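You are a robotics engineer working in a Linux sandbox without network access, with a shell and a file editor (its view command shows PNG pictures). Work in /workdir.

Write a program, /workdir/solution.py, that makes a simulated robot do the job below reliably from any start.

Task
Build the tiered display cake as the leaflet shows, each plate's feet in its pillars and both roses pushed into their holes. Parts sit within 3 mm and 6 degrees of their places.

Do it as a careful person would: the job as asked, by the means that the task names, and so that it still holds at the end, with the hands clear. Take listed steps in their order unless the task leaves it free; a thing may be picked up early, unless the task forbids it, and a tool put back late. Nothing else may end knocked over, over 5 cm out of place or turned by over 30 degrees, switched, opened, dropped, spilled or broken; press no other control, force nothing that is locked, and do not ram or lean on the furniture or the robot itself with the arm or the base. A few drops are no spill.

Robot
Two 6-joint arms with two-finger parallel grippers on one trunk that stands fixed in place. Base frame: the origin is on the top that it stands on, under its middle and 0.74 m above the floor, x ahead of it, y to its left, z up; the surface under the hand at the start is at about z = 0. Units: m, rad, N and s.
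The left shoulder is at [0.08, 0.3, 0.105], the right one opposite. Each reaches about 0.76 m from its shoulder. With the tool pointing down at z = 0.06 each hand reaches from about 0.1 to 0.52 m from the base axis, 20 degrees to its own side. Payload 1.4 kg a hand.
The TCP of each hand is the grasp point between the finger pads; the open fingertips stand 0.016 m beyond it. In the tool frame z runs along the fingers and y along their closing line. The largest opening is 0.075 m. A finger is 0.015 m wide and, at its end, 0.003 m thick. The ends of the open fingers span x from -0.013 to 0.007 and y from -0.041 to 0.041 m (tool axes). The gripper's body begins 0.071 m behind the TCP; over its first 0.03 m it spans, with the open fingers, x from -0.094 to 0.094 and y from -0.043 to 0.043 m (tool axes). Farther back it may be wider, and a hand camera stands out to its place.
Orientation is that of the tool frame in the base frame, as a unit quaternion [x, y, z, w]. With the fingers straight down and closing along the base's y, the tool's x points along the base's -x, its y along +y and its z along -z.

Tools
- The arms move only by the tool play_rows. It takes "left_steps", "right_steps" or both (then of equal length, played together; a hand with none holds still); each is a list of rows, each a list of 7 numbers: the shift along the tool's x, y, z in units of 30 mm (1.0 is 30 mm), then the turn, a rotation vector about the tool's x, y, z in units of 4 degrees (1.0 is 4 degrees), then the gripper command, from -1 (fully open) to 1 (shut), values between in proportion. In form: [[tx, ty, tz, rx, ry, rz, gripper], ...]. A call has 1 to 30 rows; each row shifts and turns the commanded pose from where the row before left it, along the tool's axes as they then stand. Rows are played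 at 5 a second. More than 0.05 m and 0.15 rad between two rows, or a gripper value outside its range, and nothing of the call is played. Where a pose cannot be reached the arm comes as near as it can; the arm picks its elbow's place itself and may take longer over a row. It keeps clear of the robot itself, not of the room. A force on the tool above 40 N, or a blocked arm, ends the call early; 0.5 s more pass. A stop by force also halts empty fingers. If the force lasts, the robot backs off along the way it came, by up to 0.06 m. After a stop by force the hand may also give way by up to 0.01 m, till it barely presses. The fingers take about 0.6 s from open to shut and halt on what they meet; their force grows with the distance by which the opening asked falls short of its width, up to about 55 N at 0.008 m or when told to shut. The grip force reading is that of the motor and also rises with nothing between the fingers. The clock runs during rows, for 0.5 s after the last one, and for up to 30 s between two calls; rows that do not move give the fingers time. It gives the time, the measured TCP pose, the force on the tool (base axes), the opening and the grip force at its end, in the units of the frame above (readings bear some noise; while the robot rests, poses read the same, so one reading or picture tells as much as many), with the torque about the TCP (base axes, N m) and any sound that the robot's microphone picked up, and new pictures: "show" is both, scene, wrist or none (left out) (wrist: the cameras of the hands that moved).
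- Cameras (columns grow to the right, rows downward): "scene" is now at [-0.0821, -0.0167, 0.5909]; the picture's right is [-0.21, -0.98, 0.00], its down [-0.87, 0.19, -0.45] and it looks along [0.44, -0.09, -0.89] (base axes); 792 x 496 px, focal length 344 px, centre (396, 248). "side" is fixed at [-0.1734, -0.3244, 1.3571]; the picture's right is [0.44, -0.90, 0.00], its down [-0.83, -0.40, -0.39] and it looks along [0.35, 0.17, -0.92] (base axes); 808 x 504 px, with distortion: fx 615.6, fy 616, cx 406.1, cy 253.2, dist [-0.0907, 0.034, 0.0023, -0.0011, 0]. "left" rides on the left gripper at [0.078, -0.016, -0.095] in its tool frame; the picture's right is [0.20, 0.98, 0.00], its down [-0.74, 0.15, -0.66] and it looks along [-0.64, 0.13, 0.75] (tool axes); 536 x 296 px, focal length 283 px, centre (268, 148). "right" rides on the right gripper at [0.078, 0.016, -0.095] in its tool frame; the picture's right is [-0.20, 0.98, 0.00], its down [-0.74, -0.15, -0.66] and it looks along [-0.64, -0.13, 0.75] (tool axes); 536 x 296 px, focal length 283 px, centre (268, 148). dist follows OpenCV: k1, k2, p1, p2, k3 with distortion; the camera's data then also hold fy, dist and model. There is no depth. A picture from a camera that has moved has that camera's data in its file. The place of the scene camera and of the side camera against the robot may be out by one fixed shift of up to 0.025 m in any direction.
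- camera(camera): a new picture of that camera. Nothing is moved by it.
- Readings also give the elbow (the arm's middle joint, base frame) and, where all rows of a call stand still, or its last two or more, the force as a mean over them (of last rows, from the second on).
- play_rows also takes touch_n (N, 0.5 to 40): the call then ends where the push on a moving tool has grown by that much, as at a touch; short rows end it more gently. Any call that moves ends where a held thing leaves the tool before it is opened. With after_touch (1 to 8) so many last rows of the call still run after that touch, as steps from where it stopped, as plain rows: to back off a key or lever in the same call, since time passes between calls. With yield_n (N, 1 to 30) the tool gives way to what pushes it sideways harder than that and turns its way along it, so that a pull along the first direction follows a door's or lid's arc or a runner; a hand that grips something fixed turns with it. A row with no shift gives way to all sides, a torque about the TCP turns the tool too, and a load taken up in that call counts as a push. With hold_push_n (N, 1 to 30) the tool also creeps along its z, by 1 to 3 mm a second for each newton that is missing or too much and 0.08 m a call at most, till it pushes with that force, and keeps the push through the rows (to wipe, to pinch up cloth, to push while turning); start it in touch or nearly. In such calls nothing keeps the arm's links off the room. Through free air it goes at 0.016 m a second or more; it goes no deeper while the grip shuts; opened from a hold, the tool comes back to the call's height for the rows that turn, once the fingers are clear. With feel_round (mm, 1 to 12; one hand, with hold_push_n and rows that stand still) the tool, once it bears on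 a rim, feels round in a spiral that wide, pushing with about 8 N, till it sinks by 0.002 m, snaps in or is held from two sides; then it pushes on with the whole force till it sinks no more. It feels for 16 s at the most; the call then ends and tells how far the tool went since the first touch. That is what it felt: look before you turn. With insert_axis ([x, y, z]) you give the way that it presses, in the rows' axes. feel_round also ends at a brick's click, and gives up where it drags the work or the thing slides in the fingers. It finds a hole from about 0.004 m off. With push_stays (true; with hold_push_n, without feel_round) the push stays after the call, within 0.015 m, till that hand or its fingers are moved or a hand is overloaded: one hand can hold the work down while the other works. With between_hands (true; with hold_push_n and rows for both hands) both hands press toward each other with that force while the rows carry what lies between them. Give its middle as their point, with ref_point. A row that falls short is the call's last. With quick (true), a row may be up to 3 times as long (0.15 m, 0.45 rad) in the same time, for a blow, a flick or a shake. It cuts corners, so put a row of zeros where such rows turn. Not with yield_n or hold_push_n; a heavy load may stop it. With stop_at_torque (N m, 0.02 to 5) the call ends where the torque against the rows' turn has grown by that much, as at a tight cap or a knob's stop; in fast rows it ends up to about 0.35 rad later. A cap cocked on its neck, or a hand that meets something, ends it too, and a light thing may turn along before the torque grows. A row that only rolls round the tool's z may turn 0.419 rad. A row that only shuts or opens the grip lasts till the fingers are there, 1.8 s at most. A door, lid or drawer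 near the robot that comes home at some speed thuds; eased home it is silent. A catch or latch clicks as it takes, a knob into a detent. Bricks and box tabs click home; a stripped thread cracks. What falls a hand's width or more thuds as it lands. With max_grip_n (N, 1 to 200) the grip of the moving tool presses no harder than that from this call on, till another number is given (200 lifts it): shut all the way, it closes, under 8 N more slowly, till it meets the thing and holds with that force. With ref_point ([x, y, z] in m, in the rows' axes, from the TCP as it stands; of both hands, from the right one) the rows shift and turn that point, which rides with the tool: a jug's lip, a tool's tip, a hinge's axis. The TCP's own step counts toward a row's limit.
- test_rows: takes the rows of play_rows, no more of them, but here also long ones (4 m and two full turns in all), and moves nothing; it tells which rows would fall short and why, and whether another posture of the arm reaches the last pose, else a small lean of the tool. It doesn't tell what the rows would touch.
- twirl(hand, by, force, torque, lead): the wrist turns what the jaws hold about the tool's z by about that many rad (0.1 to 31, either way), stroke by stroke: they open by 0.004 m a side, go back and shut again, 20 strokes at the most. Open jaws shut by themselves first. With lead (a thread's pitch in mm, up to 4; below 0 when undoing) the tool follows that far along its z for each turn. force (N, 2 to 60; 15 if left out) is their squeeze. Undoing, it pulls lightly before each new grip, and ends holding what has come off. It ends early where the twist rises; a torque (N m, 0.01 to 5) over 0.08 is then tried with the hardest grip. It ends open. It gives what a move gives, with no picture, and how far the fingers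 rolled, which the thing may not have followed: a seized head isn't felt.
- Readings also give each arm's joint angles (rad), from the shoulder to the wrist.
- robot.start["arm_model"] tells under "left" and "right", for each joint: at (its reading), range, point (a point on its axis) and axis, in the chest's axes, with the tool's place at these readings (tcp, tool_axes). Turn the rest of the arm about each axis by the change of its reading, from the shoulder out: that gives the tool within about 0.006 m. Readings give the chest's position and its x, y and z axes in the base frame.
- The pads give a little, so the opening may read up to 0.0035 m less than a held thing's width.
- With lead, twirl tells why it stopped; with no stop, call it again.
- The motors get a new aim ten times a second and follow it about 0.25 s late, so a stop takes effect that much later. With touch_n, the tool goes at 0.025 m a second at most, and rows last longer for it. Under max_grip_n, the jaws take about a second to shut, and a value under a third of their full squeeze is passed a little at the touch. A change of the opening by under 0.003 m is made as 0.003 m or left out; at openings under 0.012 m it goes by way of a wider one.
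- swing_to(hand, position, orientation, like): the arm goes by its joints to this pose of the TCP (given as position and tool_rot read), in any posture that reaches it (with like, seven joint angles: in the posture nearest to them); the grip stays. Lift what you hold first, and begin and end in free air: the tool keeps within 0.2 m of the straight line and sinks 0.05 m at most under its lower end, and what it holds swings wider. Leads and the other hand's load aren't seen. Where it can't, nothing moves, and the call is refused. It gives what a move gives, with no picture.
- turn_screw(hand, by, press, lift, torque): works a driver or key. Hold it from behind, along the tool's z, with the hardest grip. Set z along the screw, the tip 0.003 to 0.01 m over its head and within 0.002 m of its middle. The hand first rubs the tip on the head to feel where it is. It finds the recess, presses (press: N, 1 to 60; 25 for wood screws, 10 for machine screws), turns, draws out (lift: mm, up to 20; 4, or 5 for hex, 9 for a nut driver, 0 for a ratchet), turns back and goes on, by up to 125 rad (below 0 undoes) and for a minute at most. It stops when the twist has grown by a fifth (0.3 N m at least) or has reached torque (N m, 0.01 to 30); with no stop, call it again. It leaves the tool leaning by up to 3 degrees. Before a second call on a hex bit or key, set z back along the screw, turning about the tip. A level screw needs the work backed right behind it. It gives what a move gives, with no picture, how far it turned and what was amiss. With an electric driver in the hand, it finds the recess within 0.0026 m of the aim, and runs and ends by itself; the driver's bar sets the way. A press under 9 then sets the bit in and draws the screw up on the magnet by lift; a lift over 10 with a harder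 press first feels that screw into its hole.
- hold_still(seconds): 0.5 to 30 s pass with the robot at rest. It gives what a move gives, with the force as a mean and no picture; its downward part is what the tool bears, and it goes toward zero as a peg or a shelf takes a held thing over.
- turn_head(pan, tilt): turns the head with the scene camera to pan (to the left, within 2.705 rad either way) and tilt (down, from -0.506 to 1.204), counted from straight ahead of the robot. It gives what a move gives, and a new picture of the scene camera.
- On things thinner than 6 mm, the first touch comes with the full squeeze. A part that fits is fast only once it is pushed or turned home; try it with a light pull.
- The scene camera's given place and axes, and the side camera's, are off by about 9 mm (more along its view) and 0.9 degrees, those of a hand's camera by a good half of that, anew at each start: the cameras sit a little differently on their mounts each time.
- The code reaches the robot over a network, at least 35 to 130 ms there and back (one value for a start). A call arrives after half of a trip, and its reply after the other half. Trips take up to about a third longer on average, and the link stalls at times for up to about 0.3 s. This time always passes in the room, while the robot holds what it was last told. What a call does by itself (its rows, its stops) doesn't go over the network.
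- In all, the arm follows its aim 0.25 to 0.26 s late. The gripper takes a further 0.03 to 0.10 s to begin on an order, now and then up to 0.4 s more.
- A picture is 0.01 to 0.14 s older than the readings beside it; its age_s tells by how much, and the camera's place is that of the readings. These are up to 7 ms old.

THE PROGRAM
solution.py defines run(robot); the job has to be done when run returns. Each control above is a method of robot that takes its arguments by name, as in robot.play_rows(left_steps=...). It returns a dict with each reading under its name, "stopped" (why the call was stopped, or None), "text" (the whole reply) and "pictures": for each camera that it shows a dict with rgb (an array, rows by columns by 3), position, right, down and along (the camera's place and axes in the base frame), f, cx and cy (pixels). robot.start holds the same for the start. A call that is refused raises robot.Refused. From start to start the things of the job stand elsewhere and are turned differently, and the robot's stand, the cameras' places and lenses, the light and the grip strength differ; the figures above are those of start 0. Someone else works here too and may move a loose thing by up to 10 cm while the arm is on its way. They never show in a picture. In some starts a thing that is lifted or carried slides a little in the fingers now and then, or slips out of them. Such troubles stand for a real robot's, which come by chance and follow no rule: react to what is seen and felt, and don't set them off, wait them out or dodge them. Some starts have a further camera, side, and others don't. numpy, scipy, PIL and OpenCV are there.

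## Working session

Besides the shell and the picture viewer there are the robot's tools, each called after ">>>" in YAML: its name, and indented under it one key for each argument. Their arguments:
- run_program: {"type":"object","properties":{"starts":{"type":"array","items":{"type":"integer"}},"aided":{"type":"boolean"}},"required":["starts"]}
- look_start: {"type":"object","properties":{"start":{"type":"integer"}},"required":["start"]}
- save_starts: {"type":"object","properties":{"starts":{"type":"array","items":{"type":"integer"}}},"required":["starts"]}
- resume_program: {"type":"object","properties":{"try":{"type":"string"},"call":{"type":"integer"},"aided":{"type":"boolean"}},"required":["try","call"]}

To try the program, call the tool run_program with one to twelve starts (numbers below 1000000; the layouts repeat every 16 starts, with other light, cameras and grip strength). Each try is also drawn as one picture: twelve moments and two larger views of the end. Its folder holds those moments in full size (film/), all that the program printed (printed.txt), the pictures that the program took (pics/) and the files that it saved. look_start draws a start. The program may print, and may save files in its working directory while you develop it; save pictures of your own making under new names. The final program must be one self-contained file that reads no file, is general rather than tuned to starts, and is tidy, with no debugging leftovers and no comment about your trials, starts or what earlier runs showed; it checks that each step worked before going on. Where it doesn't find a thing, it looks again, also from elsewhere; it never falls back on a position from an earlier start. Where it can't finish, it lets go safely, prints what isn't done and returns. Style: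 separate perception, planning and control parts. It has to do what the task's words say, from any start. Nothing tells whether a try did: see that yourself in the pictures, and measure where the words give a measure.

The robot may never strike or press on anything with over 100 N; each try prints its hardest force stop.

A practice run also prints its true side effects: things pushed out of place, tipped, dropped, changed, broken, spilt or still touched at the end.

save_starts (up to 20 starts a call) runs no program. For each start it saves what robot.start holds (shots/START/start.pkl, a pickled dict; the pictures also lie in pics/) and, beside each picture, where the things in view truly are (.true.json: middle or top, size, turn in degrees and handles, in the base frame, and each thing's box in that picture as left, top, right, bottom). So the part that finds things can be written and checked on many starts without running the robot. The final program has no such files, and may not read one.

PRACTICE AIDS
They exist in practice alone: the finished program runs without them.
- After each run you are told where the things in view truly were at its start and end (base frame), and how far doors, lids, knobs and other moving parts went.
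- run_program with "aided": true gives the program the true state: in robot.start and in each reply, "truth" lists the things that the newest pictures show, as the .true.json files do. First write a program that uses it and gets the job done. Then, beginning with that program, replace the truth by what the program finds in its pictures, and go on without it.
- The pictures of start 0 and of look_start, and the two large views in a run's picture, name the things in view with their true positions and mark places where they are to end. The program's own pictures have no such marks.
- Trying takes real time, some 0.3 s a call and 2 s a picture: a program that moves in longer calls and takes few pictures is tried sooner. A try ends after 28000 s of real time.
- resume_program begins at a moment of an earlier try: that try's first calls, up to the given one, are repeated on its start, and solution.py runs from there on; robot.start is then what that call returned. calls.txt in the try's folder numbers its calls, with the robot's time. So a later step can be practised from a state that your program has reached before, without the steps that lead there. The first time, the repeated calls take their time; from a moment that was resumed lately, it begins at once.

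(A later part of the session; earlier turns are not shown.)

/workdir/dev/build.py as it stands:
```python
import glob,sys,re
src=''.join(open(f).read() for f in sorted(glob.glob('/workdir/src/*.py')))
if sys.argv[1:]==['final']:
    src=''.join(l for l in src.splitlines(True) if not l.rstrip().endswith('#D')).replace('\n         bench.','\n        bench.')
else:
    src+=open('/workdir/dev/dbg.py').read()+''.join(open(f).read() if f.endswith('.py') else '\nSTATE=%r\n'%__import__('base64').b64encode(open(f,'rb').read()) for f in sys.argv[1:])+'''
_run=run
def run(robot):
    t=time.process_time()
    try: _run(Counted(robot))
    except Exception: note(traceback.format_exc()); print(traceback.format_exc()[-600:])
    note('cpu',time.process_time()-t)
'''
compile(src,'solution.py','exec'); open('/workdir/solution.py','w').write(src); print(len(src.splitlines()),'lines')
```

```bash
cd /workdir && ls runs | wc -l && ls runs | tail -40 | tr '\n' ' ' && echo && grep -H . runs/03[5-9]*/printed.txt runs/04*/printed.txt | cut -c1-200 | head -80
```

```text
106
036_start28 036_start30 036_start31 037_start32 037_start33 037_start34 037_start35 037_start36 037_start37 037_start38 037_start39 037_start40 037_start41 037_start42 037_start43 038_start44 038_start45 038_start46 038_start47 038_start56 038_start57 038_start58 038_start59 039_start44 039_start46 040_start44 040_start46 040_start48 040_start49 040_start50 040_start51 040_start52 040_start53 040_start54 040_start55 040_start60 040_start61 041_start48 042_start48 043_start48 
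runs/036_start16/printed.txt:tall pillar: it does not go into its seat
runs/036_start16/printed.txt:middle tier: the left hand cannot get to it
runs/036_start20/printed.txt:middle tier: the left hand cannot get to it
runs/036_start22/printed.txt:middle tier: the left hand cannot get to it
runs/036_start22/printed.txt:short pillar: it is no longer where it was
runs/036_start30/printed.txt:middle tier: the left arm's move ended early: out of reach
runs/036_start31/printed.txt:pink rose: it is no longer where it was
runs/036_start31/printed.txt:red rose: a straight move of the left arm leaves its reach
runs/036_start31/printed.txt:red rose: it does not sit in its place
runs/037_start32/printed.txt:short pillar: it does not go into its seat
runs/037_start33/printed.txt:short pillar: it is no longer where it was
runs/037_start34/printed.txt:tall pillar: it does not go into its seat
runs/037_start36/printed.txt:short pillar: it is no longer where it was
runs/037_start37/printed.txt:tall pillar: it does not go into its seat
runs/037_start38/printed.txt:short pillar: it is no longer where it was
runs/037_start38/printed.txt:short pillar: it is not where it was
runs/037_start39/printed.txt:tall pillar: it is not where it was
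runs/037_start39/printed.txt:short pillar: it is not where it was
runs/037_start40/printed.txt:middle tier: it does not sit in its place
runs/038_start44/printed.txt:pink rose: cannot convert float NaN to integer
runs/038_start44/printed.txt:red rose: two pictures of it do not agree
runs/038_start44/printed.txt:red rose: it is no longer where it was
runs/038_start44/printed.txt:red rose: two pictures of it do not agree
runs/038_start44/printed.txt:red rose: two pictures of it do not agree
runs/038_start44/printed.txt:red rose: it is no longer where it was
runs/038_start44/printed.txt:red rose: it is no longer where it was
runs/038_start44/printed.txt:red rose: no hand can take it where it lies
runs/038_start44/printed.txt:red rose: the pictures do not show how it lies in the hand
runs/038_start44/printed.txt:red rose: the pictures do not show how it lies in the hand
runs/038_start44/printed.txt:red rose: the pictures do not show how it lies in the hand
runs/038_start44/printed.txt:red rose: the pictures do not show how it lies in the hand
runs/038_start44/printed.txt:red rose: the top tier is not seen where it was
runs/038_start44/printed.txt:Giving up: the red rose could not be put in place. Not in place: red rose.
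runs/038_start46/printed.txt:pink rose: it is no longer where it was
runs/038_start46/printed.txt:pink rose: it does not go into its seat
runs/038_start46/printed.txt:Traceback (most recent call last):
runs/038_start46/printed.txt:  File "<frozen runpy>", line 203, in _run_module_as_main
runs/038_start46/printed.txt:  File "<frozen runpy>", line 88, in _run_code
runs/038_start46/printed.txt:    got = runpy.run_path("solution.py")["run"](Robot())
runs/038_start46/printed.txt:  File "solution.py", line 2311, in run
runs/038_start46/printed.txt:    fitting.carry_out()
runs/038_start46/printed.txt:    ~~~~~~~~~~~~~~~~~^^
runs/038_start46/printed.txt:  File "solution.py", line 2017, in carry_out
runs/038_start46/printed.txt:    return self.check()
runs/038_start46/printed.txt:           ~~~~~~~~~~^^
runs/038_start46/printed.txt:  File "solution.py", line 2287, in check
runs/038_start46/printed.txt:    placed = replace(self.last_known, frame=seated_pose(self.last_known, self.seat))
runs/038_start46/printed.txt:                                            ~~~~~~~~~~~^^^^^^^^^^^^^^^^^^^^^^^^^^^^
runs/038_start46/printed.txt:  File "solution.py", line 1377, in seated_pose
runs/038_start46/printed.txt:    if part.shape in STANDS:
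runs/038_start46/printed.txt:       ^^^^^^^^^^
runs/038_start46/printed.txt:AttributeError: 'NoneType' object has no attribute 'shape'
runs/038_start47/printed.txt:tall pillar: it does not go into its seat
runs/038_start57/printed.txt:red rose: it is no longer where it was
runs/039_start44/printed.txt:pink rose: the right arm's move ended early: out of reach
runs/039_start44/printed.txt:middle tier: the right arm's move ended early: stopped in row 7 (right hand): the held thing left the tool; the commanded pose is now the measured one
runs/039_start44/printed.txt:middle tier: it is not where it was
runs/039_start44/printed.txt:middle tier: it is not where it was
runs/039_start44/printed.txt:middle tier: it is not where it was
runs/039_start44/printed.txt:middle tier: it is not where it was
runs/039_start44/printed.txt:middle tier: it is not where it was
runs/039_start44/printed.txt:middle tier: it is not where it was
runs/039_start44/printed.txt:middle tier: it is not where it was
runs/039_start44/printed.txt:middle tier: it is not where it was
runs/039_start44/printed.txt:middle tier: it is not where it was
runs/039_start44/printed.txt:middle tier: it is not where it was
runs/039_start44/printed.txt:middle tier: it is not where it was
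runs/039_start44/printed.txt:Giving up: the middle tier could not be put in place. Not in place: middle tier, short pillar, short pillar, short pillar, short pillar, top tier, red rose.
runs/040_start46/printed.txt:middle tier: the right arm has no clear way
runs/040_start46/printed.txt:short pillar: it is not where it was
runs/040_start49/printed.txt:middle tier: the left hand cannot get to it
runs/040_start49/printed.txt:short pillar: a straight move of the left arm leaves its reach
runs/040_start50/printed.txt:tall pillar: the left hand cannot get to it
runs/040_start50/printed.txt:tall pillar: the left hand cannot get to it
runs/040_start50/printed.txt:short pillar: it is no longer where it was
runs/040_start51/printed.txt:short pillar: it is not where it was
runs/040_start53/printed.txt:pink rose: it does not sit in its place
runs/040_start60/printed.txt:pink rose: it does not sit in its place
runs/040_start61/printed.txt:pink rose: the pictures do not show how it lies in the hand
```

```bash
cd /workdir && grep -n "def between_pads" -B3 -A60 src/*.py | cut -d- -f3- | head -120
```

```text
    return load.shape in (TALL, SHORT) and abs(load.axis[1]) > 0.7


src/e_calibrate.py:7:def between_pads(load):
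    """A small part as closing fingers leave it: centred between them and squared up by them."""
    axis = unit(load.axis * ([0, 1, 0] if end_to_end(load) else [1, 0, 1]))
    turned = rot(np.cross(load.axis, axis)) @ load.frame[:3, :3]
    return replace(load, frame=pose(turned, load.centre * [1, 0, 1]) @ shift(-load.shape.middle))


def likely_slips(part, tool, views, others, swivels):
    """For each swivel of a part between the pads, the slide along them at which the views' colours suit it best."""
    slides = MM * np.c_[tuple(grid(range(-12, 13, 2), [-1.5, 0, 1.5], range(-16, 25, 2)))] @ tool[:3, :3].T
    for swivel in swivels:
        turned, marks = part.moved(tool @ pose(turn(1, swivel)) @ inverse(tool)), -200 * norm(slides)
        for view in views:
            outline = Outline(turned, view, others, spacing=5)
            step = max(1.6, 1.2 * MM / view.pixel_size(part.centre))
            marks += (outline.agreement(view.project(outline.points[:, None] + slides), step) - 0.2).sum(0)
        yield replace(turned.moved(shift(slides[marks.argmax()])), score=marks.max())


def find_held(part, tool, views, others):
    """The pose of a part in a hand, where it may have slid or swivelled."""
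    is_tier = part.shape in STANDS
    spread = (2 * MM, 2 * DEG) if is_tier else (MM * np.array([2, 1.5, 2]), DEG * np.array([2, 4, 2]), tool[:3, :3])

    def refined(guess):
        return fit(guess, views, near(guess.frame, *spread), others, (8, 5, 3, 2))

    guesses = sorted(likely_slips(part, tool, views, others, np.linspace(-1, 1, 11) * (15 if is_tier else 35) * DEG),
                     key=lambda guess: -guess.score)
    unmoved, slipped = refined(part), max(map(refined, guesses[:4]), key=lambda thing: thing.support)
    plainer = slipped.support > 1.1 * unmoved.support + 5 and slipped.score > unmoved.score
    return slipped if plainer and (slipped.scores > 0.3).sum() >= (1 if is_tier else 2) else unmoved


def find_fingertips(views, model, width):
    """The pixels of both fingertips: the ends of what is dark in all of a hand's pictures."""
    zoom, camera = 4, views[0].placed(model.mount)
    light = np.mean([view.colour[..., 1] for view in views], 0)
    around = cv2.blur(cv2.morphologyEx(light, cv2.MORPH_CLOSE, np.ones((45, 45), np.uint8)), (9, 9))
    dark = cv2.resize(light / around, None, fx=zoom, fy=zoom) < 0.56
    pixels = (np.stack(np.meshgrid(*map(np.arange, dark.shape[::-1])), -1) + 0.5) / zoom - 0.5
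    expected = camera.project(model.fingertips(width))
    across = unit(expected[0] - expected[1])
    upward, tips = np.array([across[1], -across[0]]), []
    for guess in expected:
        labels, count = ndimage.label(dark & (norm(pixels - guess) < 50))
        if not count:
            return None
        finger = pixels[labels == 1 + np.argmax(np.bincount(labels.ravel())[1:])]
        height = finger @ upward
        tips.append(finger[height > height.max() - 2].mean(0) + upward)
    return np.array(tips)


class Calibration:
    """Finds the errors of each arm's readings and camera mount from its pictures of the tiers, which stand level."""

    SPREAD = np.r_[[20 * MM] * 3, DEG * np.array([0.4, 1.5, 0.4, 0.3, 0.6, 0.3, 3, 2, 2]),
                   [5 * MM] * 3, [0.5 * DEG] * 3, [0.4] * 3]

    def __init__(self, models, homes):
```

```bash
cd /workdir && grep -H -E "left the tool|slipped" runs/*/printed.txt | cut -c1-220; grep -l -E "left the tool" runs/*/log* runs/*/trace* runs/*/calls.txt 2>/dev/null | head -30; ls runs/040_start48 | head -30; cat dev/dbg.py
```

```text
runs/024_start1/printed.txt:short pillar: the left arm's move ended early: stopped in row 6 (left hand): the held thing left the tool; the commanded pose is now the measured one
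runs/024_start1/printed.txt:short pillar: the left arm's move ended early: stopped in row 8 (left hand): the held thing left the tool; the commanded pose is now the measured one
runs/039_start44/printed.txt:middle tier: the right arm's move ended early: stopped in row 7 (right hand): the held thing left the tool; the commanded pose is now the measured one
runs/043_start48/printed.txt:middle tier: the held thing left the tool
runs/024_start1/log.txt
runs/039_start44/log.txt
runs/043_start48/log.txt
calls.txt
film
film.png
log.txt
pics
printed.txt
solution.py
state_0070.pkl
state_0124.pkl
state_0163.pkl
state_0208.pkl
state_0251.pkl
state_0284.pkl
state_0358.pkl
state_0402.pkl
state_0456.pkl
state_0520.pkl
state_0567.pkl
state_0610.pkl
trace.txt
views.pkl

import pickle, time, traceback, os, re
np.set_printoptions(precision=4, suppress=True, linewidth=220)
_N = [0]; RIG = []; TRUTH = []
def _fmt(a):
    if isinstance(a, (float, np.floating)): return '%.3g' % a
    if isinstance(a, Thing): return '<%s %s tilt %.1f az %.0f s %.2f>' % (a.name, a.centre, np.degrees(np.arccos(np.clip(a.axis[2], -1, 1))), np.degrees(np.arctan2(a.axis[1], a.axis[0])), a.score)
    if isinstance(a, list): return '[' + ' '.join(map(_fmt, a)) + ']'
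    return str(a)
SHAPES = lambda: {k: v for k, v in globals().items() if isinstance(v, Shape)} | {'S0':STANDS[MIDDLE],'S1':STANDS[TOP],'B0':BRACKETS[MIDDLE],'B1':BRACKETS[TOP],'B2':BRACKETS[RACK]}
def _pack(t): return (next((k for k, v in SHAPES().items() if v is t.shape), None), t.frame, t.name, t.score)
def note(*a, view=None, things=(), others=()):
    tag = ''
    for v in ([] if view is None else view if isinstance(view, list) else [view]):
        _N[0] += 1; tag += ' #%d' % _N[0]
        with open('views.pkl', 'ab') as f:
            pickle.dump(dict(n=_N[0], png=cv2.imencode('.png', v.rgb)[1], q=v.q, widths=v.widths, tag=str(a[0]), call=v.call, cam=v.cam, frame=v.frame, f=v.focal, middle=v.middle, balance=v.balance, bulk=v.bulk.__dict__, truth=v.truth, things=[_pack(t) for t in things if t], others=[_pack(t) for t in others]), f)
    with open('log.txt', 'a') as f: print('c%d' % RIG[0].calls, *map(_fmt, a), tag, file=f)
class Counted:
    def __init__(s, robot): s.r = robot; s.calls = 0; s.start = robot.start; s.Refused = robot.Refused; s.truth = robot.start.get('truth'); RIG[:] = [s]; [s.start.setdefault('pictures', {}).update(robot.camera(camera=c)['pictures']) for c in ('left', 'right', 'scene') if c not in s.start.get('pictures', {})]
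    def __getattr__(s, n):
        def call(**k):
            s.calls += 1; o = getattr(s.r, n)(**k); s.last = o
            if n == 'camera': s.truth = o.get('truth')
            extra = [l for l in o['text'].split('\n') if re.search(r'sound|click|thud|short|keeps clear|crack', l) and 'pillar' not in l]
            if o.get('stopped') or extra: note('!!', n, o.get('stopped'), extra)
            return o
        return call
_look = Rig.look
def look(self, arm=None):
    v = _look(self, arm); v.call = RIG[0].calls; v.cam = arm.hand if arm else 'scene'; v.truth = RIG[0].truth; v.q = [a.q for a in self.arms]; v.widths = [a.width for a in self.arms]; return v
Rig.look = look
def true_near(p):
    T = RIG[0].truth or []
    t = min(T, key=lambda t: norm(p - np.array(t['centre'])), default=None)
    return t and 'TRUE %s %s tilt %s yaw %s' % (t['name'], t['centre'], t['tilt'], t['yaw'])
_play = Arm.play
def play(self, corners, *a, **k):
    try: _play(self, corners, *a, **k)
    finally:
        with open('trace.txt', 'a') as f: print('c%d' % RIG[0].calls, self.hand, traceback.extract_stack(limit=2)[0].name, (self.tool[:3, 3] * 1e3).round(1), 'lead', (gap(self.tool, self.model.tool(self.aim)) * ([1e3] * 3 + [57.3] * 3)).round(1), 'q', np.degrees(self.q).round(0), np.degrees(self.aim - self.q).round(1), 'F', self.read('wrist_force'), 'w', self.width, file=f)
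Arm.play = play
class _P(pickle.Pickler):
    def persistent_id(s, o):
        if isinstance(o, Shape): return next((k for k, v in SHAPES().items() if v is o), None)
        if isinstance(o, np.ndarray) and o.shape == (296, 536, 3): return '*pic'
        if isinstance(o, Counted): return '*robot'
        if isinstance(o, View): return '*none' if not any(o is t[0] for t in s.tips.values()) else None
        if isinstance(o, type) and globals().get(o.__name__) is o: return o.__name__
class _U(pickle.Unpickler):
    def find_class(s, m, n): return Exception if n == 'Refused' else super().find_class(m, n)
    def persistent_load(s, k): return RIG[0] if k == '*robot' else np.zeros((296, 536, 3), 'uint8') if k == '*pic' else None if k == '*none' else SHAPES().get(k) or globals()[k]
def checkpoint(bench, *more):
    for v, _, _ in bench.calibration.tips.values():
        for k in ('colour', 'hue', 'contrast', 'likeness', 'rgb', 'truth'): v.__dict__.pop(k, None)
    with open('state_%04d.pkl' % RIG[0].calls, 'wb') as f: p = _P(f); p.tips = bench.calibration.tips; p.dump((RIG[0].calls, bench, *more))
    note('checkpoint', *more)
def restore(bench, steps):
    if 'STATE' not in globals(): return bench, steps
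    import io, base64
    RIG[0].calls, bench, done, *more = _U(io.BytesIO(base64.b64decode(STATE))).load(); bench.rig.take(RIG[0].start)
    return bench, done
```

```bash
cd /workdir && rm -rf dev/src_B && cp -r src dev/src_B && python3 dev/build.py && df -h /workdir | tail -1 && du -sh runs
```

```text
2481 lines
/dev/vda        252G  4.2G   77G   6% /
2.7G	runs
```

>>> run_program:
  starts: [62,63,64,65,66,67,68,69,70,71,72,73]

```text
start 62: the program ran to its end; ended at 1377 s after 733 calls; force stops 0; side effects: none; picture: runs/044_start62/film.png
truly, at the start (base frame, m): middle cake tier middle [0.29, -0.45, 0.063], turned -90.0 degrees; top cake tier middle [0.455, -0.455, 0.06], turned -90.0 degrees; tall pillar middle [0.406, 0.132, 0.032], turned 111.0 degrees; short pillar middle [0.392, 0.0, 0.009], turned 6.0 degrees; tall pillar middle [0.358, 0.305, 0.032], turned -71.0 degrees; short pillar middle [0.214, 0.304, 0.009], turned -42.0 degrees; tall pillar middle [0.422, 0.212, 0.032], turned 127.0 degrees; short pillar middle [0.084, -0.061, 0.009], turned -113.0 degrees; tall pillar middle [0.44, 0.05, 0.032], turned -46.0 degrees; short pillar middle [0.486, -0.156, 0.009], turned -104.0 degrees; pink sugar rose middle [0.197, 0.212, 0.019], turned -26.0 degrees; red sugar rose middle [0.482, -0.23, 0.019], turned 84.0 degrees; bottom cake tier middle [0.31, -0.2, 0.032], turned -90.0 degrees; leaflet middle [0.581, 0.108, 0.133], turned -86.0 degrees
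truly, at the end (base frame, m): middle cake tier middle [0.31, -0.2, 0.135], turned -90.0 degrees; top cake tier middle [0.311, -0.2, 0.22], turned -90.0 degrees; tall pillar middle [0.273, -0.163, 0.083], turned 140.0 degrees; short pillar middle [0.288, -0.177, 0.176], turned -21.0 degrees; tall pillar middle [0.347, -0.237, 0.083], turned 179.0 degrees; short pillar middle [0.332, -0.178, 0.176], turned -119.0 degrees; tall pillar middle [0.347, -0.163, 0.083], turned 63.0 degrees; short pillar middle [0.332, -0.222, 0.176], turned -102.0 degrees; tall pillar middle [0.273, -0.237, 0.083], turned 23.0 degrees; short pillar middle [0.288, -0.222, 0.176], turned -167.0 degrees; pink sugar rose middle [0.31, -0.2, 0.07], turned -56.0 degrees; red sugar rose middle [0.31, -0.2, 0.25], turned 54.0 degrees; bottom cake tier middle [0.31, -0.2, 0.032], turned -90.0 degrees; leaflet middle [0.581, 0.108, 0.133], turned -86.0 degrees
pink rose: it does not sit in its place

start 63: the program ran to its end; ended at 1388 s after 652 calls; force stops 0; side effects: none; picture: runs/044_start63/film.png
truly, at the start (base frame, m): middle cake tier middle [0.29, -0.4, 0.063], turned -90.0 degrees; top cake tier middle [0.455, -0.405, 0.06], turned -90.0 degrees; tall pillar middle [0.205, 0.119, 0.011], turned 102.0 degrees; short pillar middle [0.38, 0.308, 0.009], turned -92.0 degrees; tall pillar middle [0.414, 0.123, 0.011], turned -85.0 degrees; short pillar middle [0.116, 0.059, 0.009], turned -57.0 degrees; tall pillar middle [0.424, 0.101, 0.032], turned 42.0 degrees; short pillar middle [0.391, 0.041, 0.009], turned 108.0 degrees; tall pillar middle [0.123, 0.142, 0.032], turned -78.0 degrees; short pillar middle [0.383, 0.2, 0.009], turned -46.0 degrees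; pink sugar rose middle [0.416, 0.187, 0.013], turned 114.0 degrees; red sugar rose middle [0.41, 0.262, 0.019], turned -169.0 degrees; bottom cake tier middle [0.31, -0.15, 0.032], turned -90.0 degrees; leaflet middle [0.577, 0.167, 0.133], turned -83.0 degrees
truly, at the end (base frame, m): middle cake tier middle [0.31, -0.15, 0.135], turned -89.0 degrees; top cake tier middle [0.31, -0.15, 0.22], turned -89.0 degrees; tall pillar middle [0.347, -0.113, 0.083], turned -118.0 degrees; short pillar middle [0.332, -0.128, 0.176], turned -29.0 degrees; tall pillar middle [0.273, -0.113, 0.083], turned -157.0 degrees; short pillar middle [0.332, -0.172, 0.176], turned -97.0 degrees; tall pillar middle [0.274, -0.187, 0.083], turned 52.0 degrees; short pillar middle [0.288, -0.173, 0.176], turned 51.0 degrees; tall pillar middle [0.347, -0.187, 0.083], turned -59.0 degrees; short pillar middle [0.288, -0.129, 0.176], turned 148.0 degrees; pink sugar rose middle [0.31, -0.15, 0.071], turned -145.0 degrees; red sugar rose middle [0.31, -0.15, 0.25], turned 105.0 degrees; bottom cake tier middle [0.31, -0.15, 0.032], turned -90.0 degrees; leaflet middle [0.577, 0.167, 0.133], turned -83.0 degrees

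start 64: the program ran to its end; ended at 1294 s after 655 calls; force stops 0; side effects: none; picture: runs/044_start64/film.png
truly, at the start (base frame, m): middle cake tier middle [0.29, -0.4, 0.063], turned -90.0 degrees; top cake tier middle [0.455, -0.405, 0.06], turned -90.0 degrees; tall pillar middle [0.188, 0.064, 0.032], turned -111.0 degrees; short pillar middle [0.136, -0.097, 0.009], turned 26.0 degrees; tall pillar middle [0.113, 0.194, 0.032], turned 49.0 degrees; short pillar middle [0.217, 0.174, 0.009], turned 101.0 degrees; tall pillar middle [0.445, 0.234, 0.032], turned -107.0 degrees; short pillar middle [0.495, -0.13, 0.009], turned -177.0 degrees; tall pillar middle [0.214, 0.11, 0.032], turned 165.0 degrees; short pillar middle [0.412, 0.027, 0.009], turned 133.0 degrees; pink sugar rose middle [0.467, -0.037, 0.019], turned 66.0 degrees; red sugar rose middle [0.439, 0.167, 0.019], turned 26.0 degrees; bottom cake tier middle [0.31, -0.15, 0.032], turned -90.0 degrees; leaflet middle [0.606, 0.101, 0.133], turned -89.0 degrees
truly, at the end (base frame, m): middle cake tier middle [0.31, -0.15, 0.135], turned -91.0 degrees; top cake tier middle [0.311, -0.15, 0.22], turned -90.0 degrees; tall pillar middle [0.273, -0.187, 0.083], turned -29.0 degrees; short pillar middle [0.332, -0.172, 0.176], turned 168.0 degrees; tall pillar middle [0.347, -0.187, 0.083], turned -41.0 degrees; short pillar middle [0.288, -0.172, 0.176], turned 21.0 degrees; tall pillar middle [0.347, -0.114, 0.083], turned -177.0 degrees; short pillar middle [0.288, -0.128, 0.176], turned 43.0 degrees; tall pillar middle [0.273, -0.114, 0.083], turned 67.0 degrees; short pillar middle [0.332, -0.128, 0.176], turned -30.0 degrees; pink sugar rose middle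 [0.31, -0.15, 0.07], turned 166.0 degrees; red sugar rose middle [0.31, -0.15, 0.25], turned 24.0 degrees; bottom cake tier middle [0.31, -0.15, 0.032], turned -90.0 degrees

start 65: the program ran to its end; ended at 1279 s after 667 calls; force stops 0; side effects: none; picture: runs/044_start65/film.png
truly, at the start (base frame, m): middle cake tier middle [0.29, -0.4, 0.063], turned -90.0 degrees; top cake tier middle [0.455, -0.405, 0.06], turned -90.0 degrees; tall pillar middle [0.156, -0.013, 0.032], turned -5.0 degrees; short pillar middle [0.309, 0.344, 0.009], turned 115.0 degrees; tall pillar middle [0.095, 0.071, 0.032], turned -99.0 degrees; short pillar middle [0.424, 0.037, 0.009], turned -128.0 degrees; tall pillar middle [0.198, 0.373, 0.032], turned -22.0 degrees; short pillar middle [0.489, -0.197, 0.009], turned -112.0 degrees; tall pillar middle [0.311, -0.006, 0.032], turned -81.0 degrees; short pillar middle [0.426, 0.209, 0.009], turned -115.0 degrees; pink sugar rose middle [0.175, 0.071, 0.019], turned -126.0 degrees; red sugar rose middle [0.427, 0.104, 0.019], turned -140.0 degrees; bottom cake tier middle [0.31, -0.15, 0.032], turned -90.0 degrees; leaflet middle [0.607, 0.116, 0.133], turned -89.0 degrees
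truly, at the end (base frame, m): middle cake tier middle [0.309, -0.149, 0.135], turned -90.0 degrees; top cake tier middle [0.31, -0.149, 0.22], turned -90.0 degrees; tall pillar middle [0.273, -0.186, 0.083], turned 45.0 degrees; short pillar middle [0.331, -0.171, 0.176], turned -30.0 degrees; tall pillar middle [0.346, -0.187, 0.083], turned -150.0 degrees; short pillar middle [0.287, -0.127, 0.176], turned 88.0 degrees; tall pillar middle [0.347, -0.113, 0.083], turned 158.0 degrees; short pillar middle [0.331, -0.127, 0.176], turned -160.0 degrees; tall pillar middle [0.273, -0.113, 0.083], turned 157.0 degrees; short pillar middle [0.288, -0.171, 0.176], turned 88.0 degrees; pink sugar rose middle [0.31, -0.15, 0.07], turned -136.0 degrees; red sugar rose middle [0.31, -0.149, 0.25], turned -111.0 degrees; bottom cake tier middle [0.31, -0.15, 0.032], turned -90.0 degrees

start 66: the program ran to its end; ended at 1538 s after 755 calls; force stops 0; side effects: none; picture: runs/044_start66/film.png
truly, at the start (base frame, m): middle cake tier middle [0.29, -0.4, 0.063], turned -90.0 degrees; top cake tier middle [0.455, -0.405, 0.06], turned -90.0 degrees; tall pillar middle [0.427, 0.274, 0.032], turned 166.0 degrees; short pillar middle [0.373, 0.348, 0.009], turned 136.0 degrees; tall pillar middle [0.205, 0.271, 0.032], turned -3.0 degrees; short pillar middle [0.216, 0.025, 0.009], turned 177.0 degrees; tall pillar middle [0.16, 0.255, 0.032], turned -165.0 degrees; short pillar middle [0.415, 0.007, 0.009], turned 106.0 degrees; tall pillar middle [0.134, 0.32, 0.032], turned 35.0 degrees; short pillar middle [0.162, 0.054, 0.009], turned -145.0 degrees; pink sugar rose middle [0.491, -0.228, 0.019], turned 61.0 degrees; red sugar rose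 middle [0.136, -0.089, 0.019], turned 153.0 degrees; bottom cake tier middle [0.31, -0.15, 0.032], turned -90.0 degrees; leaflet middle [0.604, 0.053, 0.133], turned -90.0 degrees
truly, at the end (base frame, m): middle cake tier middle [0.31, -0.149, 0.135], turned -90.0 degrees; top cake tier middle [0.311, -0.149, 0.22], turned -89.0 degrees; tall pillar middle [0.347, -0.186, 0.083], turned 84.0 degrees; short pillar middle [0.332, -0.171, 0.176], turned 82.0 degrees; tall pillar middle [0.347, -0.113, 0.083], turned -1.0 degrees; short pillar middle [0.288, -0.127, 0.176], turned 78.0 degrees; tall pillar middle [0.273, -0.186, 0.083], turned -164.0 degrees; short pillar middle [0.332, -0.127, 0.176], turned 0.0 degrees; tall pillar middle [0.273, -0.113, 0.083], turned 15.0 degrees; short pillar middle [0.288, -0.171, 0.176], turned 149.0 degrees; pink sugar rose middle [0.31, -0.15, 0.07], turned 111.0 degrees; red sugar rose middle [0.31, -0.149, 0.25], turned 94.0 degrees; bottom cake tier middle [0.31, -0.15, 0.032], turned -90.0 degrees
tall pillar: the left hand cannot get to it
tall pillar: the left hand cannot get to it
tall pillar: the left hand cannot get to it
tall pillar: the left hand cannot get to it
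tall pillar: the left hand cannot get to it
tall pillar: the left hand cannot get to it
tall pillar: the left hand cannot get to it
middle tier: the left arm's move ended early: out of reach
short pillar: it is no longer where it was

start 67: the program ran to its end; ended at 1334 s after 671 calls; force stops 0; side effects: none; picture: runs/044_start67/film.png
truly, at the start (base frame, m): middle cake tier middle [0.29, -0.45, 0.063], turned -90.0 degrees; top cake tier middle [0.455, -0.455, 0.06], turned -90.0 degrees; tall pillar middle [0.125, -0.009, 0.032], turned -15.0 degrees; short pillar middle [0.358, 0.223, 0.009], turned -100.0 degrees; tall pillar middle [0.15, 0.091, 0.032], turned -163.0 degrees; short pillar middle [0.431, 0.229, 0.009], turned 91.0 degrees; tall pillar middle [0.237, 0.028, 0.032], turned 28.0 degrees; short pillar middle [0.395, 0.09, 0.009], turned 31.0 degrees; tall pillar middle [0.423, 0.16, 0.032], turned -102.0 degrees; short pillar middle [0.499, -0.285, 0.009], turned 81.0 degrees; pink sugar rose middle [0.435, 0.098, 0.019], turned -135.0 degrees; red sugar rose middle [0.201, 0.152, 0.019], turned 151.0 degrees; bottom cake tier middle [0.31, -0.2, 0.032], turned -90.0 degrees; leaflet middle [0.592, 0.063, 0.133], turned -86.0 degrees
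truly, at the end (base frame, m): middle cake tier middle [0.31, -0.201, 0.135], turned -89.0 degrees; top cake tier middle [0.31, -0.199, 0.22], turned -89.0 degrees; tall pillar middle [0.347, -0.237, 0.083], turned -106.0 degrees; short pillar middle [0.288, -0.179, 0.176], turned -96.0 degrees; tall pillar middle [0.347, -0.163, 0.083], turned -154.0 degrees; short pillar middle [0.332, -0.178, 0.176], turned -20.0 degrees; tall pillar middle [0.273, -0.163, 0.083], turned 109.0 degrees; short pillar middle [0.288, -0.222, 0.176], turned 28.0 degrees; tall pillar middle [0.273, -0.237, 0.083], turned -72.0 degrees; short pillar middle [0.332, -0.222, 0.176], turned 102.0 degrees; pink sugar rose middle [0.31, -0.2, 0.07], turned -126.0 degrees; red sugar rose middle [0.309, -0.199, 0.25], turned 140.0 degrees; bottom cake tier middle [0.31, -0.2, 0.032], turned -90.0 degrees

start 68: the program ran to its end; ended at 1197 s after 598 calls; force stops 0; side effects: none; picture: runs/044_start68/film.png
truly, at the start (base frame, m): middle cake tier middle [0.29, -0.4, 0.063], turned -90.0 degrees; top cake tier middle [0.455, -0.405, 0.06], turned -90.0 degrees; tall pillar middle [0.119, -0.025, 0.032], turned -166.0 degrees; short pillar middle [0.239, 0.084, 0.009], turned -148.0 degrees; tall pillar middle [0.466, 0.129, 0.032], turned -18.0 degrees; short pillar middle [0.424, 0.188, 0.009], turned -33.0 degrees; tall pillar middle [0.425, 0.303, 0.032], turned -7.0 degrees; short pillar middle [0.12, 0.118, 0.009], turned -15.0 degrees; tall pillar middle [0.466, -0.053, 0.032], turned -178.0 degrees; short pillar middle [0.333, 0.292, 0.009], turned -150.0 degrees; pink sugar rose middle [0.248, -0.008, 0.013], turned 30.0 degrees; red sugar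 rose middle [0.193, 0.253, 0.019], turned -144.0 degrees; bottom cake tier middle [0.31, -0.15, 0.032], turned -90.0 degrees; leaflet middle [0.6, 0.072, 0.133], turned -90.0 degrees
truly, at the end (base frame, m): middle cake tier middle [0.309, -0.15, 0.135], turned -91.0 degrees; top cake tier middle [0.309, -0.149, 0.22], turned -90.0 degrees; tall pillar middle [0.347, -0.187, 0.083], turned -126.0 degrees; short pillar middle [0.287, -0.127, 0.176], turned 93.0 degrees; tall pillar middle [0.273, -0.113, 0.083], turned -119.0 degrees; short pillar middle [0.332, -0.128, 0.176], turned -26.0 degrees; tall pillar middle [0.347, -0.114, 0.083], turned -117.0 degrees; short pillar middle [0.331, -0.172, 0.176], turned -32.0 degrees; tall pillar middle [0.273, -0.187, 0.083], turned -50.0 degrees; short pillar middle [0.287, -0.171, 0.176], turned 42.0 degrees; pink sugar rose middle [0.31, -0.15, 0.07], turned -96.0 degrees; red sugar rose middle [0.309, -0.149, 0.25], turned -155.0 degrees; bottom cake tier middle [0.31, -0.15, 0.032], turned -90.0 degrees

start 69: the program ran to its end; ended at 1376 s after 678 calls; force stops 0; side effects: none; picture: runs/044_start69/film.png
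truly, at the start (base frame, m): middle cake tier middle [0.29, -0.5, 0.063], turned -90.0 degrees; top cake tier middle [0.455, -0.505, 0.06], turned -90.0 degrees; tall pillar middle [0.197, 0.114, 0.032], turned -85.0 degrees; short pillar middle [0.139, -0.032, 0.009], turned -143.0 degrees; tall pillar middle [0.127, 0.128, 0.032], turned -76.0 degrees; short pillar middle [0.422, -0.072, 0.009], turned 96.0 degrees; tall pillar middle [0.194, -0.085, 0.032], turned 91.0 degrees; short pillar middle [0.413, 0.014, 0.009], turned -5.0 degrees; tall pillar middle [0.451, 0.115, 0.032], turned 84.0 degrees; short pillar middle [0.244, -0.021, 0.009], turned 9.0 degrees; pink sugar rose middle [0.203, 0.239, 0.019], turned -154.0 degrees; red sugar rose middle [0.472, -0.411, 0.019], turned 115.0 degrees; bottom cake tier middle [0.31, -0.25, 0.032], turned -90.0 degrees; leaflet middle [0.589, 0.042, 0.133], turned -92.0 degrees
truly, at the end (base frame, m): middle cake tier middle [0.31, -0.251, 0.135], turned -90.0 degrees; top cake tier middle [0.311, -0.252, 0.22], turned -90.0 degrees; tall pillar middle [0.347, -0.214, 0.083], turned -104.0 degrees; short pillar middle [0.332, -0.273, 0.176], turned 120.0 degrees; tall pillar middle [0.347, -0.287, 0.083], turned -126.0 degrees; short pillar middle [0.332, -0.23, 0.176], turned 170.0 degrees; tall pillar middle [0.273, -0.287, 0.083], turned 61.0 degrees; short pillar middle [0.288, -0.274, 0.176], turned 52.0 degrees; tall pillar middle [0.273, -0.214, 0.083], turned -26.0 degrees; short pillar middle [0.288, -0.23, 0.176], turned -69.0 degrees; pink sugar rose middle [0.31, -0.25, 0.07], turned 163.0 degrees; red sugar rose middle [0.311, -0.252, 0.25], turned 143.0 degrees; bottom cake tier middle [0.31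, -0.25, 0.032], turned -90.0 degrees

start 70: the program ran to its end; ended at 1359 s after 744 calls; force stops 0; side effects: none; picture: runs/044_start70/film.png
truly, at the start (base frame, m): middle cake tier middle [0.29, -0.45, 0.063], turned -90.0 degrees; top cake tier middle [0.455, -0.455, 0.06], turned -90.0 degrees; tall pillar middle [0.134, 0.028, 0.032], turned 113.0 degrees; short pillar middle [0.333, 0.308, 0.009], turned -151.0 degrees; tall pillar middle [0.413, 0.137, 0.032], turned -141.0 degrees; short pillar middle [0.195, -0.033, 0.009], turned 25.0 degrees; tall pillar middle [0.296, 0.268, 0.011], turned 175.0 degrees; short pillar middle [0.197, 0.098, 0.009], turned 174.0 degrees; tall pillar middle [0.118, 0.205, 0.032], turned -74.0 degrees; short pillar middle [0.407, -0.017, 0.009], turned -52.0 degrees; pink sugar rose middle [0.202, 0.17, 0.019], turned -132.0 degrees; red sugar rose middle [0.397, 0.065, 0.019], turned -177.0 degrees; bottom cake tier middle [0.31, -0.2, 0.032], turned -90.0 degrees; leaflet middle [0.566, 0.125, 0.133], turned -94.0 degrees
truly, at the end (base frame, m): middle cake tier middle [0.31, -0.201, 0.135], turned -90.0 degrees; top cake tier middle [0.31, -0.2, 0.22], turned -90.0 degrees; tall pillar middle [0.346, -0.163, 0.083], turned 121.0 degrees; short pillar middle [0.332, -0.222, 0.176], turned 0.0 degrees; tall pillar middle [0.273, -0.237, 0.083], turned -101.0 degrees; short pillar middle [0.332, -0.179, 0.176], turned -14.0 degrees; tall pillar middle [0.273, -0.164, 0.083], turned -28.0 degrees; short pillar middle [0.288, -0.179, 0.176], turned -21.0 degrees; tall pillar middle [0.347, -0.237, 0.083], turned -141.0 degrees; short pillar middle [0.288, -0.223, 0.176],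 turned 131.0 degrees; pink sugar rose middle [0.31, -0.2, 0.07], turned -89.0 degrees; red sugar rose middle [0.31, -0.201, 0.25], turned -128.0 degrees; bottom cake tier middle [0.31, -0.2, 0.032], turned -90.0 degrees; leaflet middle [0.566, 0.125, 0.133], turned -94.0 degrees

start 71: the program ran to its end; ended at 1370 s after 690 calls; force stops 0; side effects: none; picture: runs/044_start71/film.png
truly, at the start (base frame, m): middle cake tier middle [0.29, -0.3, 0.063], turned -90.0 degrees; top cake tier middle [0.455, -0.305, 0.06], turned -90.0 degrees; tall pillar middle [0.421, 0.132, 0.032], turned 97.0 degrees; short pillar middle [0.201, 0.188, 0.009], turned 178.0 degrees; tall pillar middle [0.156, 0.184, 0.032], turned -37.0 degrees; short pillar middle [0.148, 0.28, 0.009], turned -130.0 degrees; tall pillar middle [0.421, 0.295, 0.011], turned -104.0 degrees; short pillar middle [0.438, 0.342, 0.009], turned 163.0 degrees; tall pillar middle [0.425, 0.201, 0.032], turned 160.0 degrees; short pillar middle [0.168, 0.109, 0.009], turned -86.0 degrees; pink sugar rose middle [0.249, 0.461, 0.019], turned -154.0 degrees; red sugar rose middle [0.406, 0.269, 0.013], turned -156.0 degrees; leaflet middle [0.59, 0.172, 0.133], turned -84.0 degrees; bottom cake tier middle [0.31, -0.05, 0.032], turned -90.0 degrees
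truly, at the end (base frame, m): middle cake tier middle [0.309, -0.05, 0.135], turned -90.0 degrees; top cake tier middle [0.31, -0.05, 0.22], turned -90.0 degrees; tall pillar middle [0.346, -0.087, 0.083], turned -42.0 degrees; short pillar middle [0.287, -0.072, 0.176], turned 2.0 degrees; tall pillar middle [0.273, -0.087, 0.083], turned 14.0 degrees; short pillar middle [0.331, -0.072, 0.176], turned -20.0 degrees; tall pillar middle [0.273, -0.013, 0.083], turned 136.0 degrees; short pillar middle [0.287, -0.028, 0.176], turned -16.0 degrees; tall pillar middle [0.346, -0.013, 0.083], turned 23.0 degrees; short pillar middle [0.331, -0.028, 0.176], turned -36.0 degrees; pink sugar rose middle [0.31, -0.05, 0.07], turned -32.0 degrees; red sugar rose middle [0.31, -0.05, 0.25], turned 16.0 degrees; bottom cake tier middle [0.31, -0.05, 0.032], turned -90.0 degrees; leaflet middle [0.59, 0.172, 0.133], turned -84.0 degrees

start 72: the program ran to its end; ended at 1238 s after 626 calls; force stops 0; side effects: none; picture: runs/044_start72/film.png
truly, at the start (base frame, m): middle cake tier middle [0.29, -0.4, 0.063], turned -90.0 degrees; top cake tier middle [0.455, -0.405, 0.06], turned -90.0 degrees; tall pillar middle [0.192, 0.196, 0.032], turned -58.0 degrees; short pillar middle [0.254, 0.291, 0.009], turned -20.0 degrees; tall pillar middle [0.144, 0.233, 0.011], turned 94.0 degrees; short pillar middle [0.158, 0.122, 0.009], turned -30.0 degrees; tall pillar middle [0.346, 0.377, 0.032], turned -79.0 degrees; short pillar middle [0.33, -0.007, 0.009], turned -95.0 degrees; tall pillar middle [0.457, -0.194, 0.032], turned 80.0 degrees; short pillar middle [0.417, 0.017, 0.009], turned 30.0 degrees; pink sugar rose middle [0.402,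 0.314, 0.019], turned -77.0 degrees; red sugar rose middle [0.424, 0.242, 0.019], turned -108.0 degrees; bottom cake tier middle [0.31, -0.15, 0.032], turned -90.0 degrees; leaflet middle [0.578, 0.122, 0.133], turned -93.0 degrees
truly, at the end (base frame, m): middle cake tier middle [0.31, -0.149, 0.135], turned -89.0 degrees; top cake tier middle [0.31, -0.15, 0.22], turned -90.0 degrees; tall pillar middle [0.274, -0.113, 0.083], turned -19.0 degrees; short pillar middle [0.289, -0.171, 0.176], turned 29.0 degrees; tall pillar middle [0.273, -0.186, 0.083], turned -3.0 degrees; short pillar middle [0.332, -0.171, 0.176], turned -29.0 degrees; tall pillar middle [0.347, -0.186, 0.083], turned 161.0 degrees; short pillar middle [0.288, -0.128, 0.176], turned 47.0 degrees; tall pillar middle [0.347, -0.113, 0.083], turned -162.0 degrees; short pillar middle [0.332, -0.127, 0.176], turned -11.0 degrees; pink sugar rose middle [0.31, -0.15, 0.07], turned 155.0 degrees; red sugar rose middle [0.31, -0.15, 0.25], turned -136.0 degrees; bottom cake tier middle [0.31, -0.15, 0.032], turned -90.0 degrees; leaflet middle [0.578, 0.122, 0.133], turned -93.0 degrees

start 73: the program ran to its end; ended at 1354 s after 684 calls; force stops 0; side effects: none; picture: runs/044_start73/film.png
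truly, at the start (base frame, m): middle cake tier middle [0.29, -0.4, 0.063], turned -90.0 degrees; top cake tier middle [0.455, -0.405, 0.06], turned -90.0 degrees; tall pillar middle [0.175, 0.045, 0.032], turned 180.0 degrees; short pillar middle [0.146, 0.144, 0.009], turned -144.0 degrees; tall pillar middle [0.142, 0.318, 0.032], turned -71.0 degrees; short pillar middle [0.423, 0.197, 0.009], turned 47.0 degrees; tall pillar middle [0.13, 0.214, 0.032], turned -20.0 degrees; short pillar middle [0.415, 0.023, 0.009], turned -79.0 degrees; tall pillar middle [0.501, -0.098, 0.032], turned -47.0 degrees; short pillar middle [0.297, 0.312, 0.009], turned 115.0 degrees; pink sugar rose middle [0.41, 0.119, 0.019], turned -94.0 degrees; red sugar rose middle [0.518, -0.304, 0.019], turned 54.0 degrees; bottom cake tier middle [0.31, -0.15, 0.032], turned -90.0 degrees; leaflet middle [0.587, 0.151, 0.133], turned -96.0 degrees
truly, at the end (base frame, m): middle cake tier middle [0.311, -0.15, 0.135], turned -89.0 degrees; top cake tier middle [0.311, -0.149, 0.22], turned -90.0 degrees; tall pillar middle [0.347, -0.187, 0.083], turned -80.0 degrees; short pillar middle [0.333, -0.171, 0.176], turned -110.0 degrees; tall pillar middle [0.274, -0.187, 0.083], turned -92.0 degrees; short pillar middle [0.333, -0.128, 0.176], turned -10.0 degrees; tall pillar middle [0.347, -0.113, 0.083], turned -71.0 degrees; short pillar middle [0.289, -0.128, 0.176], turned -179.0 degrees; tall pillar middle [0.273, -0.113, 0.083], turned 63.0 degrees; short pillar middle [0.289, -0.172, 0.176], turned 29.0 degrees; pink sugar rose middle [0.31, -0.15, 0.07], turned 5.0 degrees; red sugar rose middle [0.311, -0.15, 0.25], turned 175.0 degrees; bottom cake tier middle [0.31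, -0.15, 0.032], turned -90.0 degrees; leaflet middle [0.587, 0.151, 0.133], turned -96.0 degrees
tall pillar: a straight move of the left arm leaves its reach
```

```bash
cd /workdir && cat dev/l.sh; grep -n -E "checkpoint|pick|SETBACK|!!|anchoring|located" runs/044_start66/log.txt | cut -c1-230 | sed -n 1,70p
```

```text
#!/bin/bash
# l.sh RUN [from] [to] [file]
d=$(ls -d /workdir/runs/*$1 | tail -1)
awk -v a=${2:-0} -v b=${3:-99999} '{ if (match($1,/^c[0-9]+$/)) n=substr($1,2)+0; if (n>=a && n<=b) print }' $d/${4:-log}.txt | sed -E 's/  +/ /g; s/\[ /[/g; s/ \]/]/g; s/(-?[0-9]+\.[0-9]{3})[0-9]+/\1/g; s/ (cake|sugar)//g; s/([ [-])0\./\1./g' | cut -c1-${W:-230}
1:c0 anchoring left [ 0.  -0.5 -0.4 -0.2 -0.  -0. ] 0 
2:c1 anchoring right [ 0.  -0.5 -0.4 -0.2  0.  -0. ] 0 
27:c55 anchoring right [-0.7  0.3  0.1  0.2  0.2 -0.3] 0 
49:c96 checkpoint 0 pink rose 
51:c100 located <pink rose [ 0.4912 -0.2278  0.0191] tilt 0.0 az 82 s 0.54> <pink rose [ 0.4909 -0.2276  0.0195] tilt 0.3 az 64 s 0.65> None  #44 #45
52:c100 pick right 2.01 0.049 [ 0.148   0.3036 -0.9412] [-0.342   0.     -0.9397  0.0041  0.      0.0203] 
75:c142 checkpoint 1 tall pillar 
77:c147 located <tall pillar [0.428  0.2731 0.027 ] tilt 0.9 az 6 s 0.62> <tall pillar [0.4272 0.2727 0.0291] tilt 0.8 az 5 s 0.53> None  #55 #56
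78:c147 pick left 0.225 0.038 [ 0.63    0.0548 -0.7746] [-0.6428 -0.     -0.766   0.0289 -0.      0.0415] 
83:c160 anchoring right [-0.7 -0.  -0.  -0.3  0.4 -0.1] 0 
96:c182 checkpoint 2 tall pillar 
98:c187 located <tall pillar [0.2059 0.2706 0.0274] tilt 1.2 az 43 s 0.68> <tall pillar [0.205  0.2698 0.0306] tilt 0.8 az 57 s 0.69> None  #66 #67
99:c187 pick right 0.25 0.038 [ 0.1437  0.6158 -0.7747] [-0.6428 -0.     -0.766   0.0289  0.      0.0415] 
116:c216 checkpoint 3 tall pillar 
118:c222 located <tall pillar [0.1605 0.2544 0.0292] tilt 0.5 az 80 s 0.67> <tall pillar [0.1604 0.2543 0.0302] tilt 1.1 az 72 s 0.70> None  #77 #78
119:c222 pick right 0.221 0.038 [ 0.1912  0.5977 -0.7786] [-0.6428 -0.     -0.766   0.0289  0.      0.0415] 
137:c258 checkpoint 4 tall pillar 
139:c265 located <tall pillar [0.1325 0.3194 0.0274] tilt 1.1 az 125 s 0.65> <tall pillar [0.1339 0.3194 0.03  ] tilt 1.0 az 130 s 0.66> None  #88 #89
140:c265 pick left 10.8 0.033 [-0.1281 -0.7627 -0.634 ] [ 0.766   0.     -0.6428 -0.0196  0.      0.0213] 
141:c269 anchoring left [0.7 0.  1.  0.7 0.2 0.3] 0 
143:c278 !! play_rows None [left hand out of reach, approached as far as the arm can: row 1 (row 1: the arm would meet the robot's body; short by 0.007 m and 0.0 rad)] 
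144:c278 anchoring left [ 0.  -0.   0.  -0.  -0.  -0.1] 0 
145:c279 SETBACK the left hand cannot get to it  
146:c281 anchoring left [-1.3 -0.1  1.2 -0.7 -0.1 -1. ] 0 
148:c286 located <tall pillar [0.1318 0.318  0.0278] tilt 1.1 az 145 s 0.56> <tall pillar [0.1326 0.3188 0.0287] tilt 1.0 az 116 s 0.61> None  #92 #93
149:c286 pick left 12.8 0.033 [-0.1787 -0.7534 -0.6328] [ 0.766   0.     -0.6428 -0.0196 -0.      0.0213] 
151:c292 !! play_rows None [left hand out of reach, approached as far as the arm can: row 2 (row 2: the arm would meet the robot's body; short by 0.006 m and 0.0 rad)] 
152:c292 anchoring left [ 0.4 -0.  -1.1  0.9  0.2  0.2] 0 
153:c293 SETBACK the left hand cannot get to it  
155:c299 located <tall pillar [0.1323 0.3168 0.0272] tilt 1.2 az 160 s 0.59> <tall pillar [0.1326 0.3181 0.0302] tilt 0.8 az 134 s 0.60> None  #96 #97
156:c299 pick left 13.3 0.033 [-0.201  -0.7437 -0.6376] [ 0.766  -0.     -0.6428 -0.0196 -0.      0.0213] 
158:c305 !! play_rows None [left hand out of reach, approached as far as the arm can: row 2 (row 2: the arm would meet the robot's body; short by 0.004 m and 0.0 rad)] 
159:c305 anchoring left [ 0.2 -0.  -2.1  2.   0.5  0.4] 0 
160:c306 SETBACK the left hand cannot get to it  
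162:c312 located <tall pillar [0.1323 0.3195 0.0272] tilt 1.1 az 121 s 0.63> <tall pillar [0.1326 0.3198 0.0278] tilt 1.3 az 117 s 0.64> None  #100 #101
163:c312 pick left 13.5 0.033 [-0.1708 -0.7582 -0.6293] [ 0.766   0.     -0.6428 -0.0196 -0.      0.0213] 
165:c318 !! play_rows None [left hand out of reach, approached as far as the arm can: row 2 (row 2: the arm would meet the robot's body; short by 0.007 m and 0.0 rad)] 
166:c318 anchoring left [ 0.4  0.1 -1.3  1.3  0.3  0.3] 0 
167:c319 SETBACK the left hand cannot get to it  
169:c325 located <tall pillar [0.1322 0.3175 0.0271] tilt 1.0 az 155 s 0.54> <tall pillar [0.1327 0.3186 0.0303] tilt 0.6 az 133 s 0.57> None  #104 #105
170:c325 pick left 13.2 0.033 [-0.2196 -0.7375 -0.6387] [ 0.766   0.     -0.6428 -0.0196 -0.      0.0213] 
172:c331 !! play_rows None [left hand out of reach, approached as far as the arm can: row 3 (row 3: the arm would meet the robot's body; short by 0.007 m and 0.0 rad)] 
173:c331 anchoring left [ 0.7  0.6 -3.2  3.   0.5  0.9] 0 
174:c332 SETBACK the left hand cannot get to it  
176:c337 anchoring left [-0.8  0.3  0.  -0.2  0.5 -0.4] 0 
177:c339 located <tall pillar [0.1321 0.3171 0.0271] tilt 1.2 az 164 s 0.56> <tall pillar [0.133  0.3185 0.0291] tilt 0.9 az 118 s 0.60> None  #108 #109
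178:c339 pick left 14.3 0.033 [-0.1485 -0.7597 -0.6331] [ 0.766   0.     -0.6428 -0.0196  0.      0.0213] 
180:c345 !! play_rows None [left hand out of reach, approached as far as the arm can: row 1 (row 1: the arm would meet the robot's body; short by 0.005 m and 0.0 rad)] 
181:c345 anchoring left [ 0.   0.  -0.3  0.2 -0.  -0.2] 0 
182:c346 SETBACK the left hand cannot get to it  
184:c352 located <tall pillar [0.1322 0.317  0.0269] tilt 1.3 az 165 s 0.57> <tall pillar [0.1327 0.3166 0.0276] tilt 1.4 az 167 s 0.50> None  #112 #113
185:c352 pick left 14.1 0.033 [-0.1576 -0.7498 -0.6426] [ 0.766   0.     -0.6428 -0.0196  0.      0.0213] 
187:c358 !! play_rows None [left hand out of reach, approached as far as the arm can: row 1 (row 1: the arm would meet the robot's body; short by 0.007 m and 0.0 rad)] 
188:c358 anchoring left [0. 0. 0. 0. 0. 0.] 0 
189:c359 SETBACK the left hand cannot get to it  
191:c366 located <tall pillar [0.1337 0.3193 0.0302] tilt 0.6 az 133 s 0.70> <tall pillar [0.1333 0.3195 0.0301] tilt 0.9 az 111 s 0.68> None  #116 #117
192:c366 pick left 13.3 0.033 [-0.246  -0.7336 -0.6335] [ 0.766   0.     -0.6428 -0.0196  0.      0.0213] 
197:c379 anchoring left [-0.8 -0.4  1.2 -0.6 -0.5 -0.3] 0 
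198:c388 anchoring right [ 0.7  0.6  0.4 -0.1 -0.8  0.7] 0 
211:c407 checkpoint 5 middle tier 
212:c408 anchoring left [ 0.7  0.2  0.1  0.1 -0.   0.4] 0 
214:c411 pick right 7.25 0.026 [ 0.9825  0.1781 -0.0537] [-0.      0.9986 -0.0523  0.074  -0.002   0.0001] 
220:c434 !! play_rows None [left hand out of reach, approached as far as the arm can: row 16 (row 16: the arm would meet the other arm; short by 0.01 m and 0.035 rad)] 
221:c434 anchoring left [-13.3   5.1   6.1  45.5  57.5  10.3] 0 
222:c436 !! play_rows None [left hand out of reach, approached as far as the arm can: row 1 (row 1: the arm would meet the other arm; short by 0.01 m and 0.035 rad)] 
223:c436 anchoring left [-0.1 -0.   0.1 -0.2 -0.1 -0.3] 0 
224:c437 SETBACK the left arm's move ended early: out of reach  
247:c498 checkpoint 6 short pillar 
249:c504 located <short pillar [0.3715 0.3476 0.0087] tilt 91.1 az 46 s 0.74> <short pillar [0.3723 0.3482 0.0084] tilt 91.9 az 46 s 0.66> None  #140 #141
250:c504 pick left 0.585 0.034 [-0.1443 -0.1476 -0.9785] [-0.9848  0.     -0.1736  0.0157  0.      0.0116] 
```

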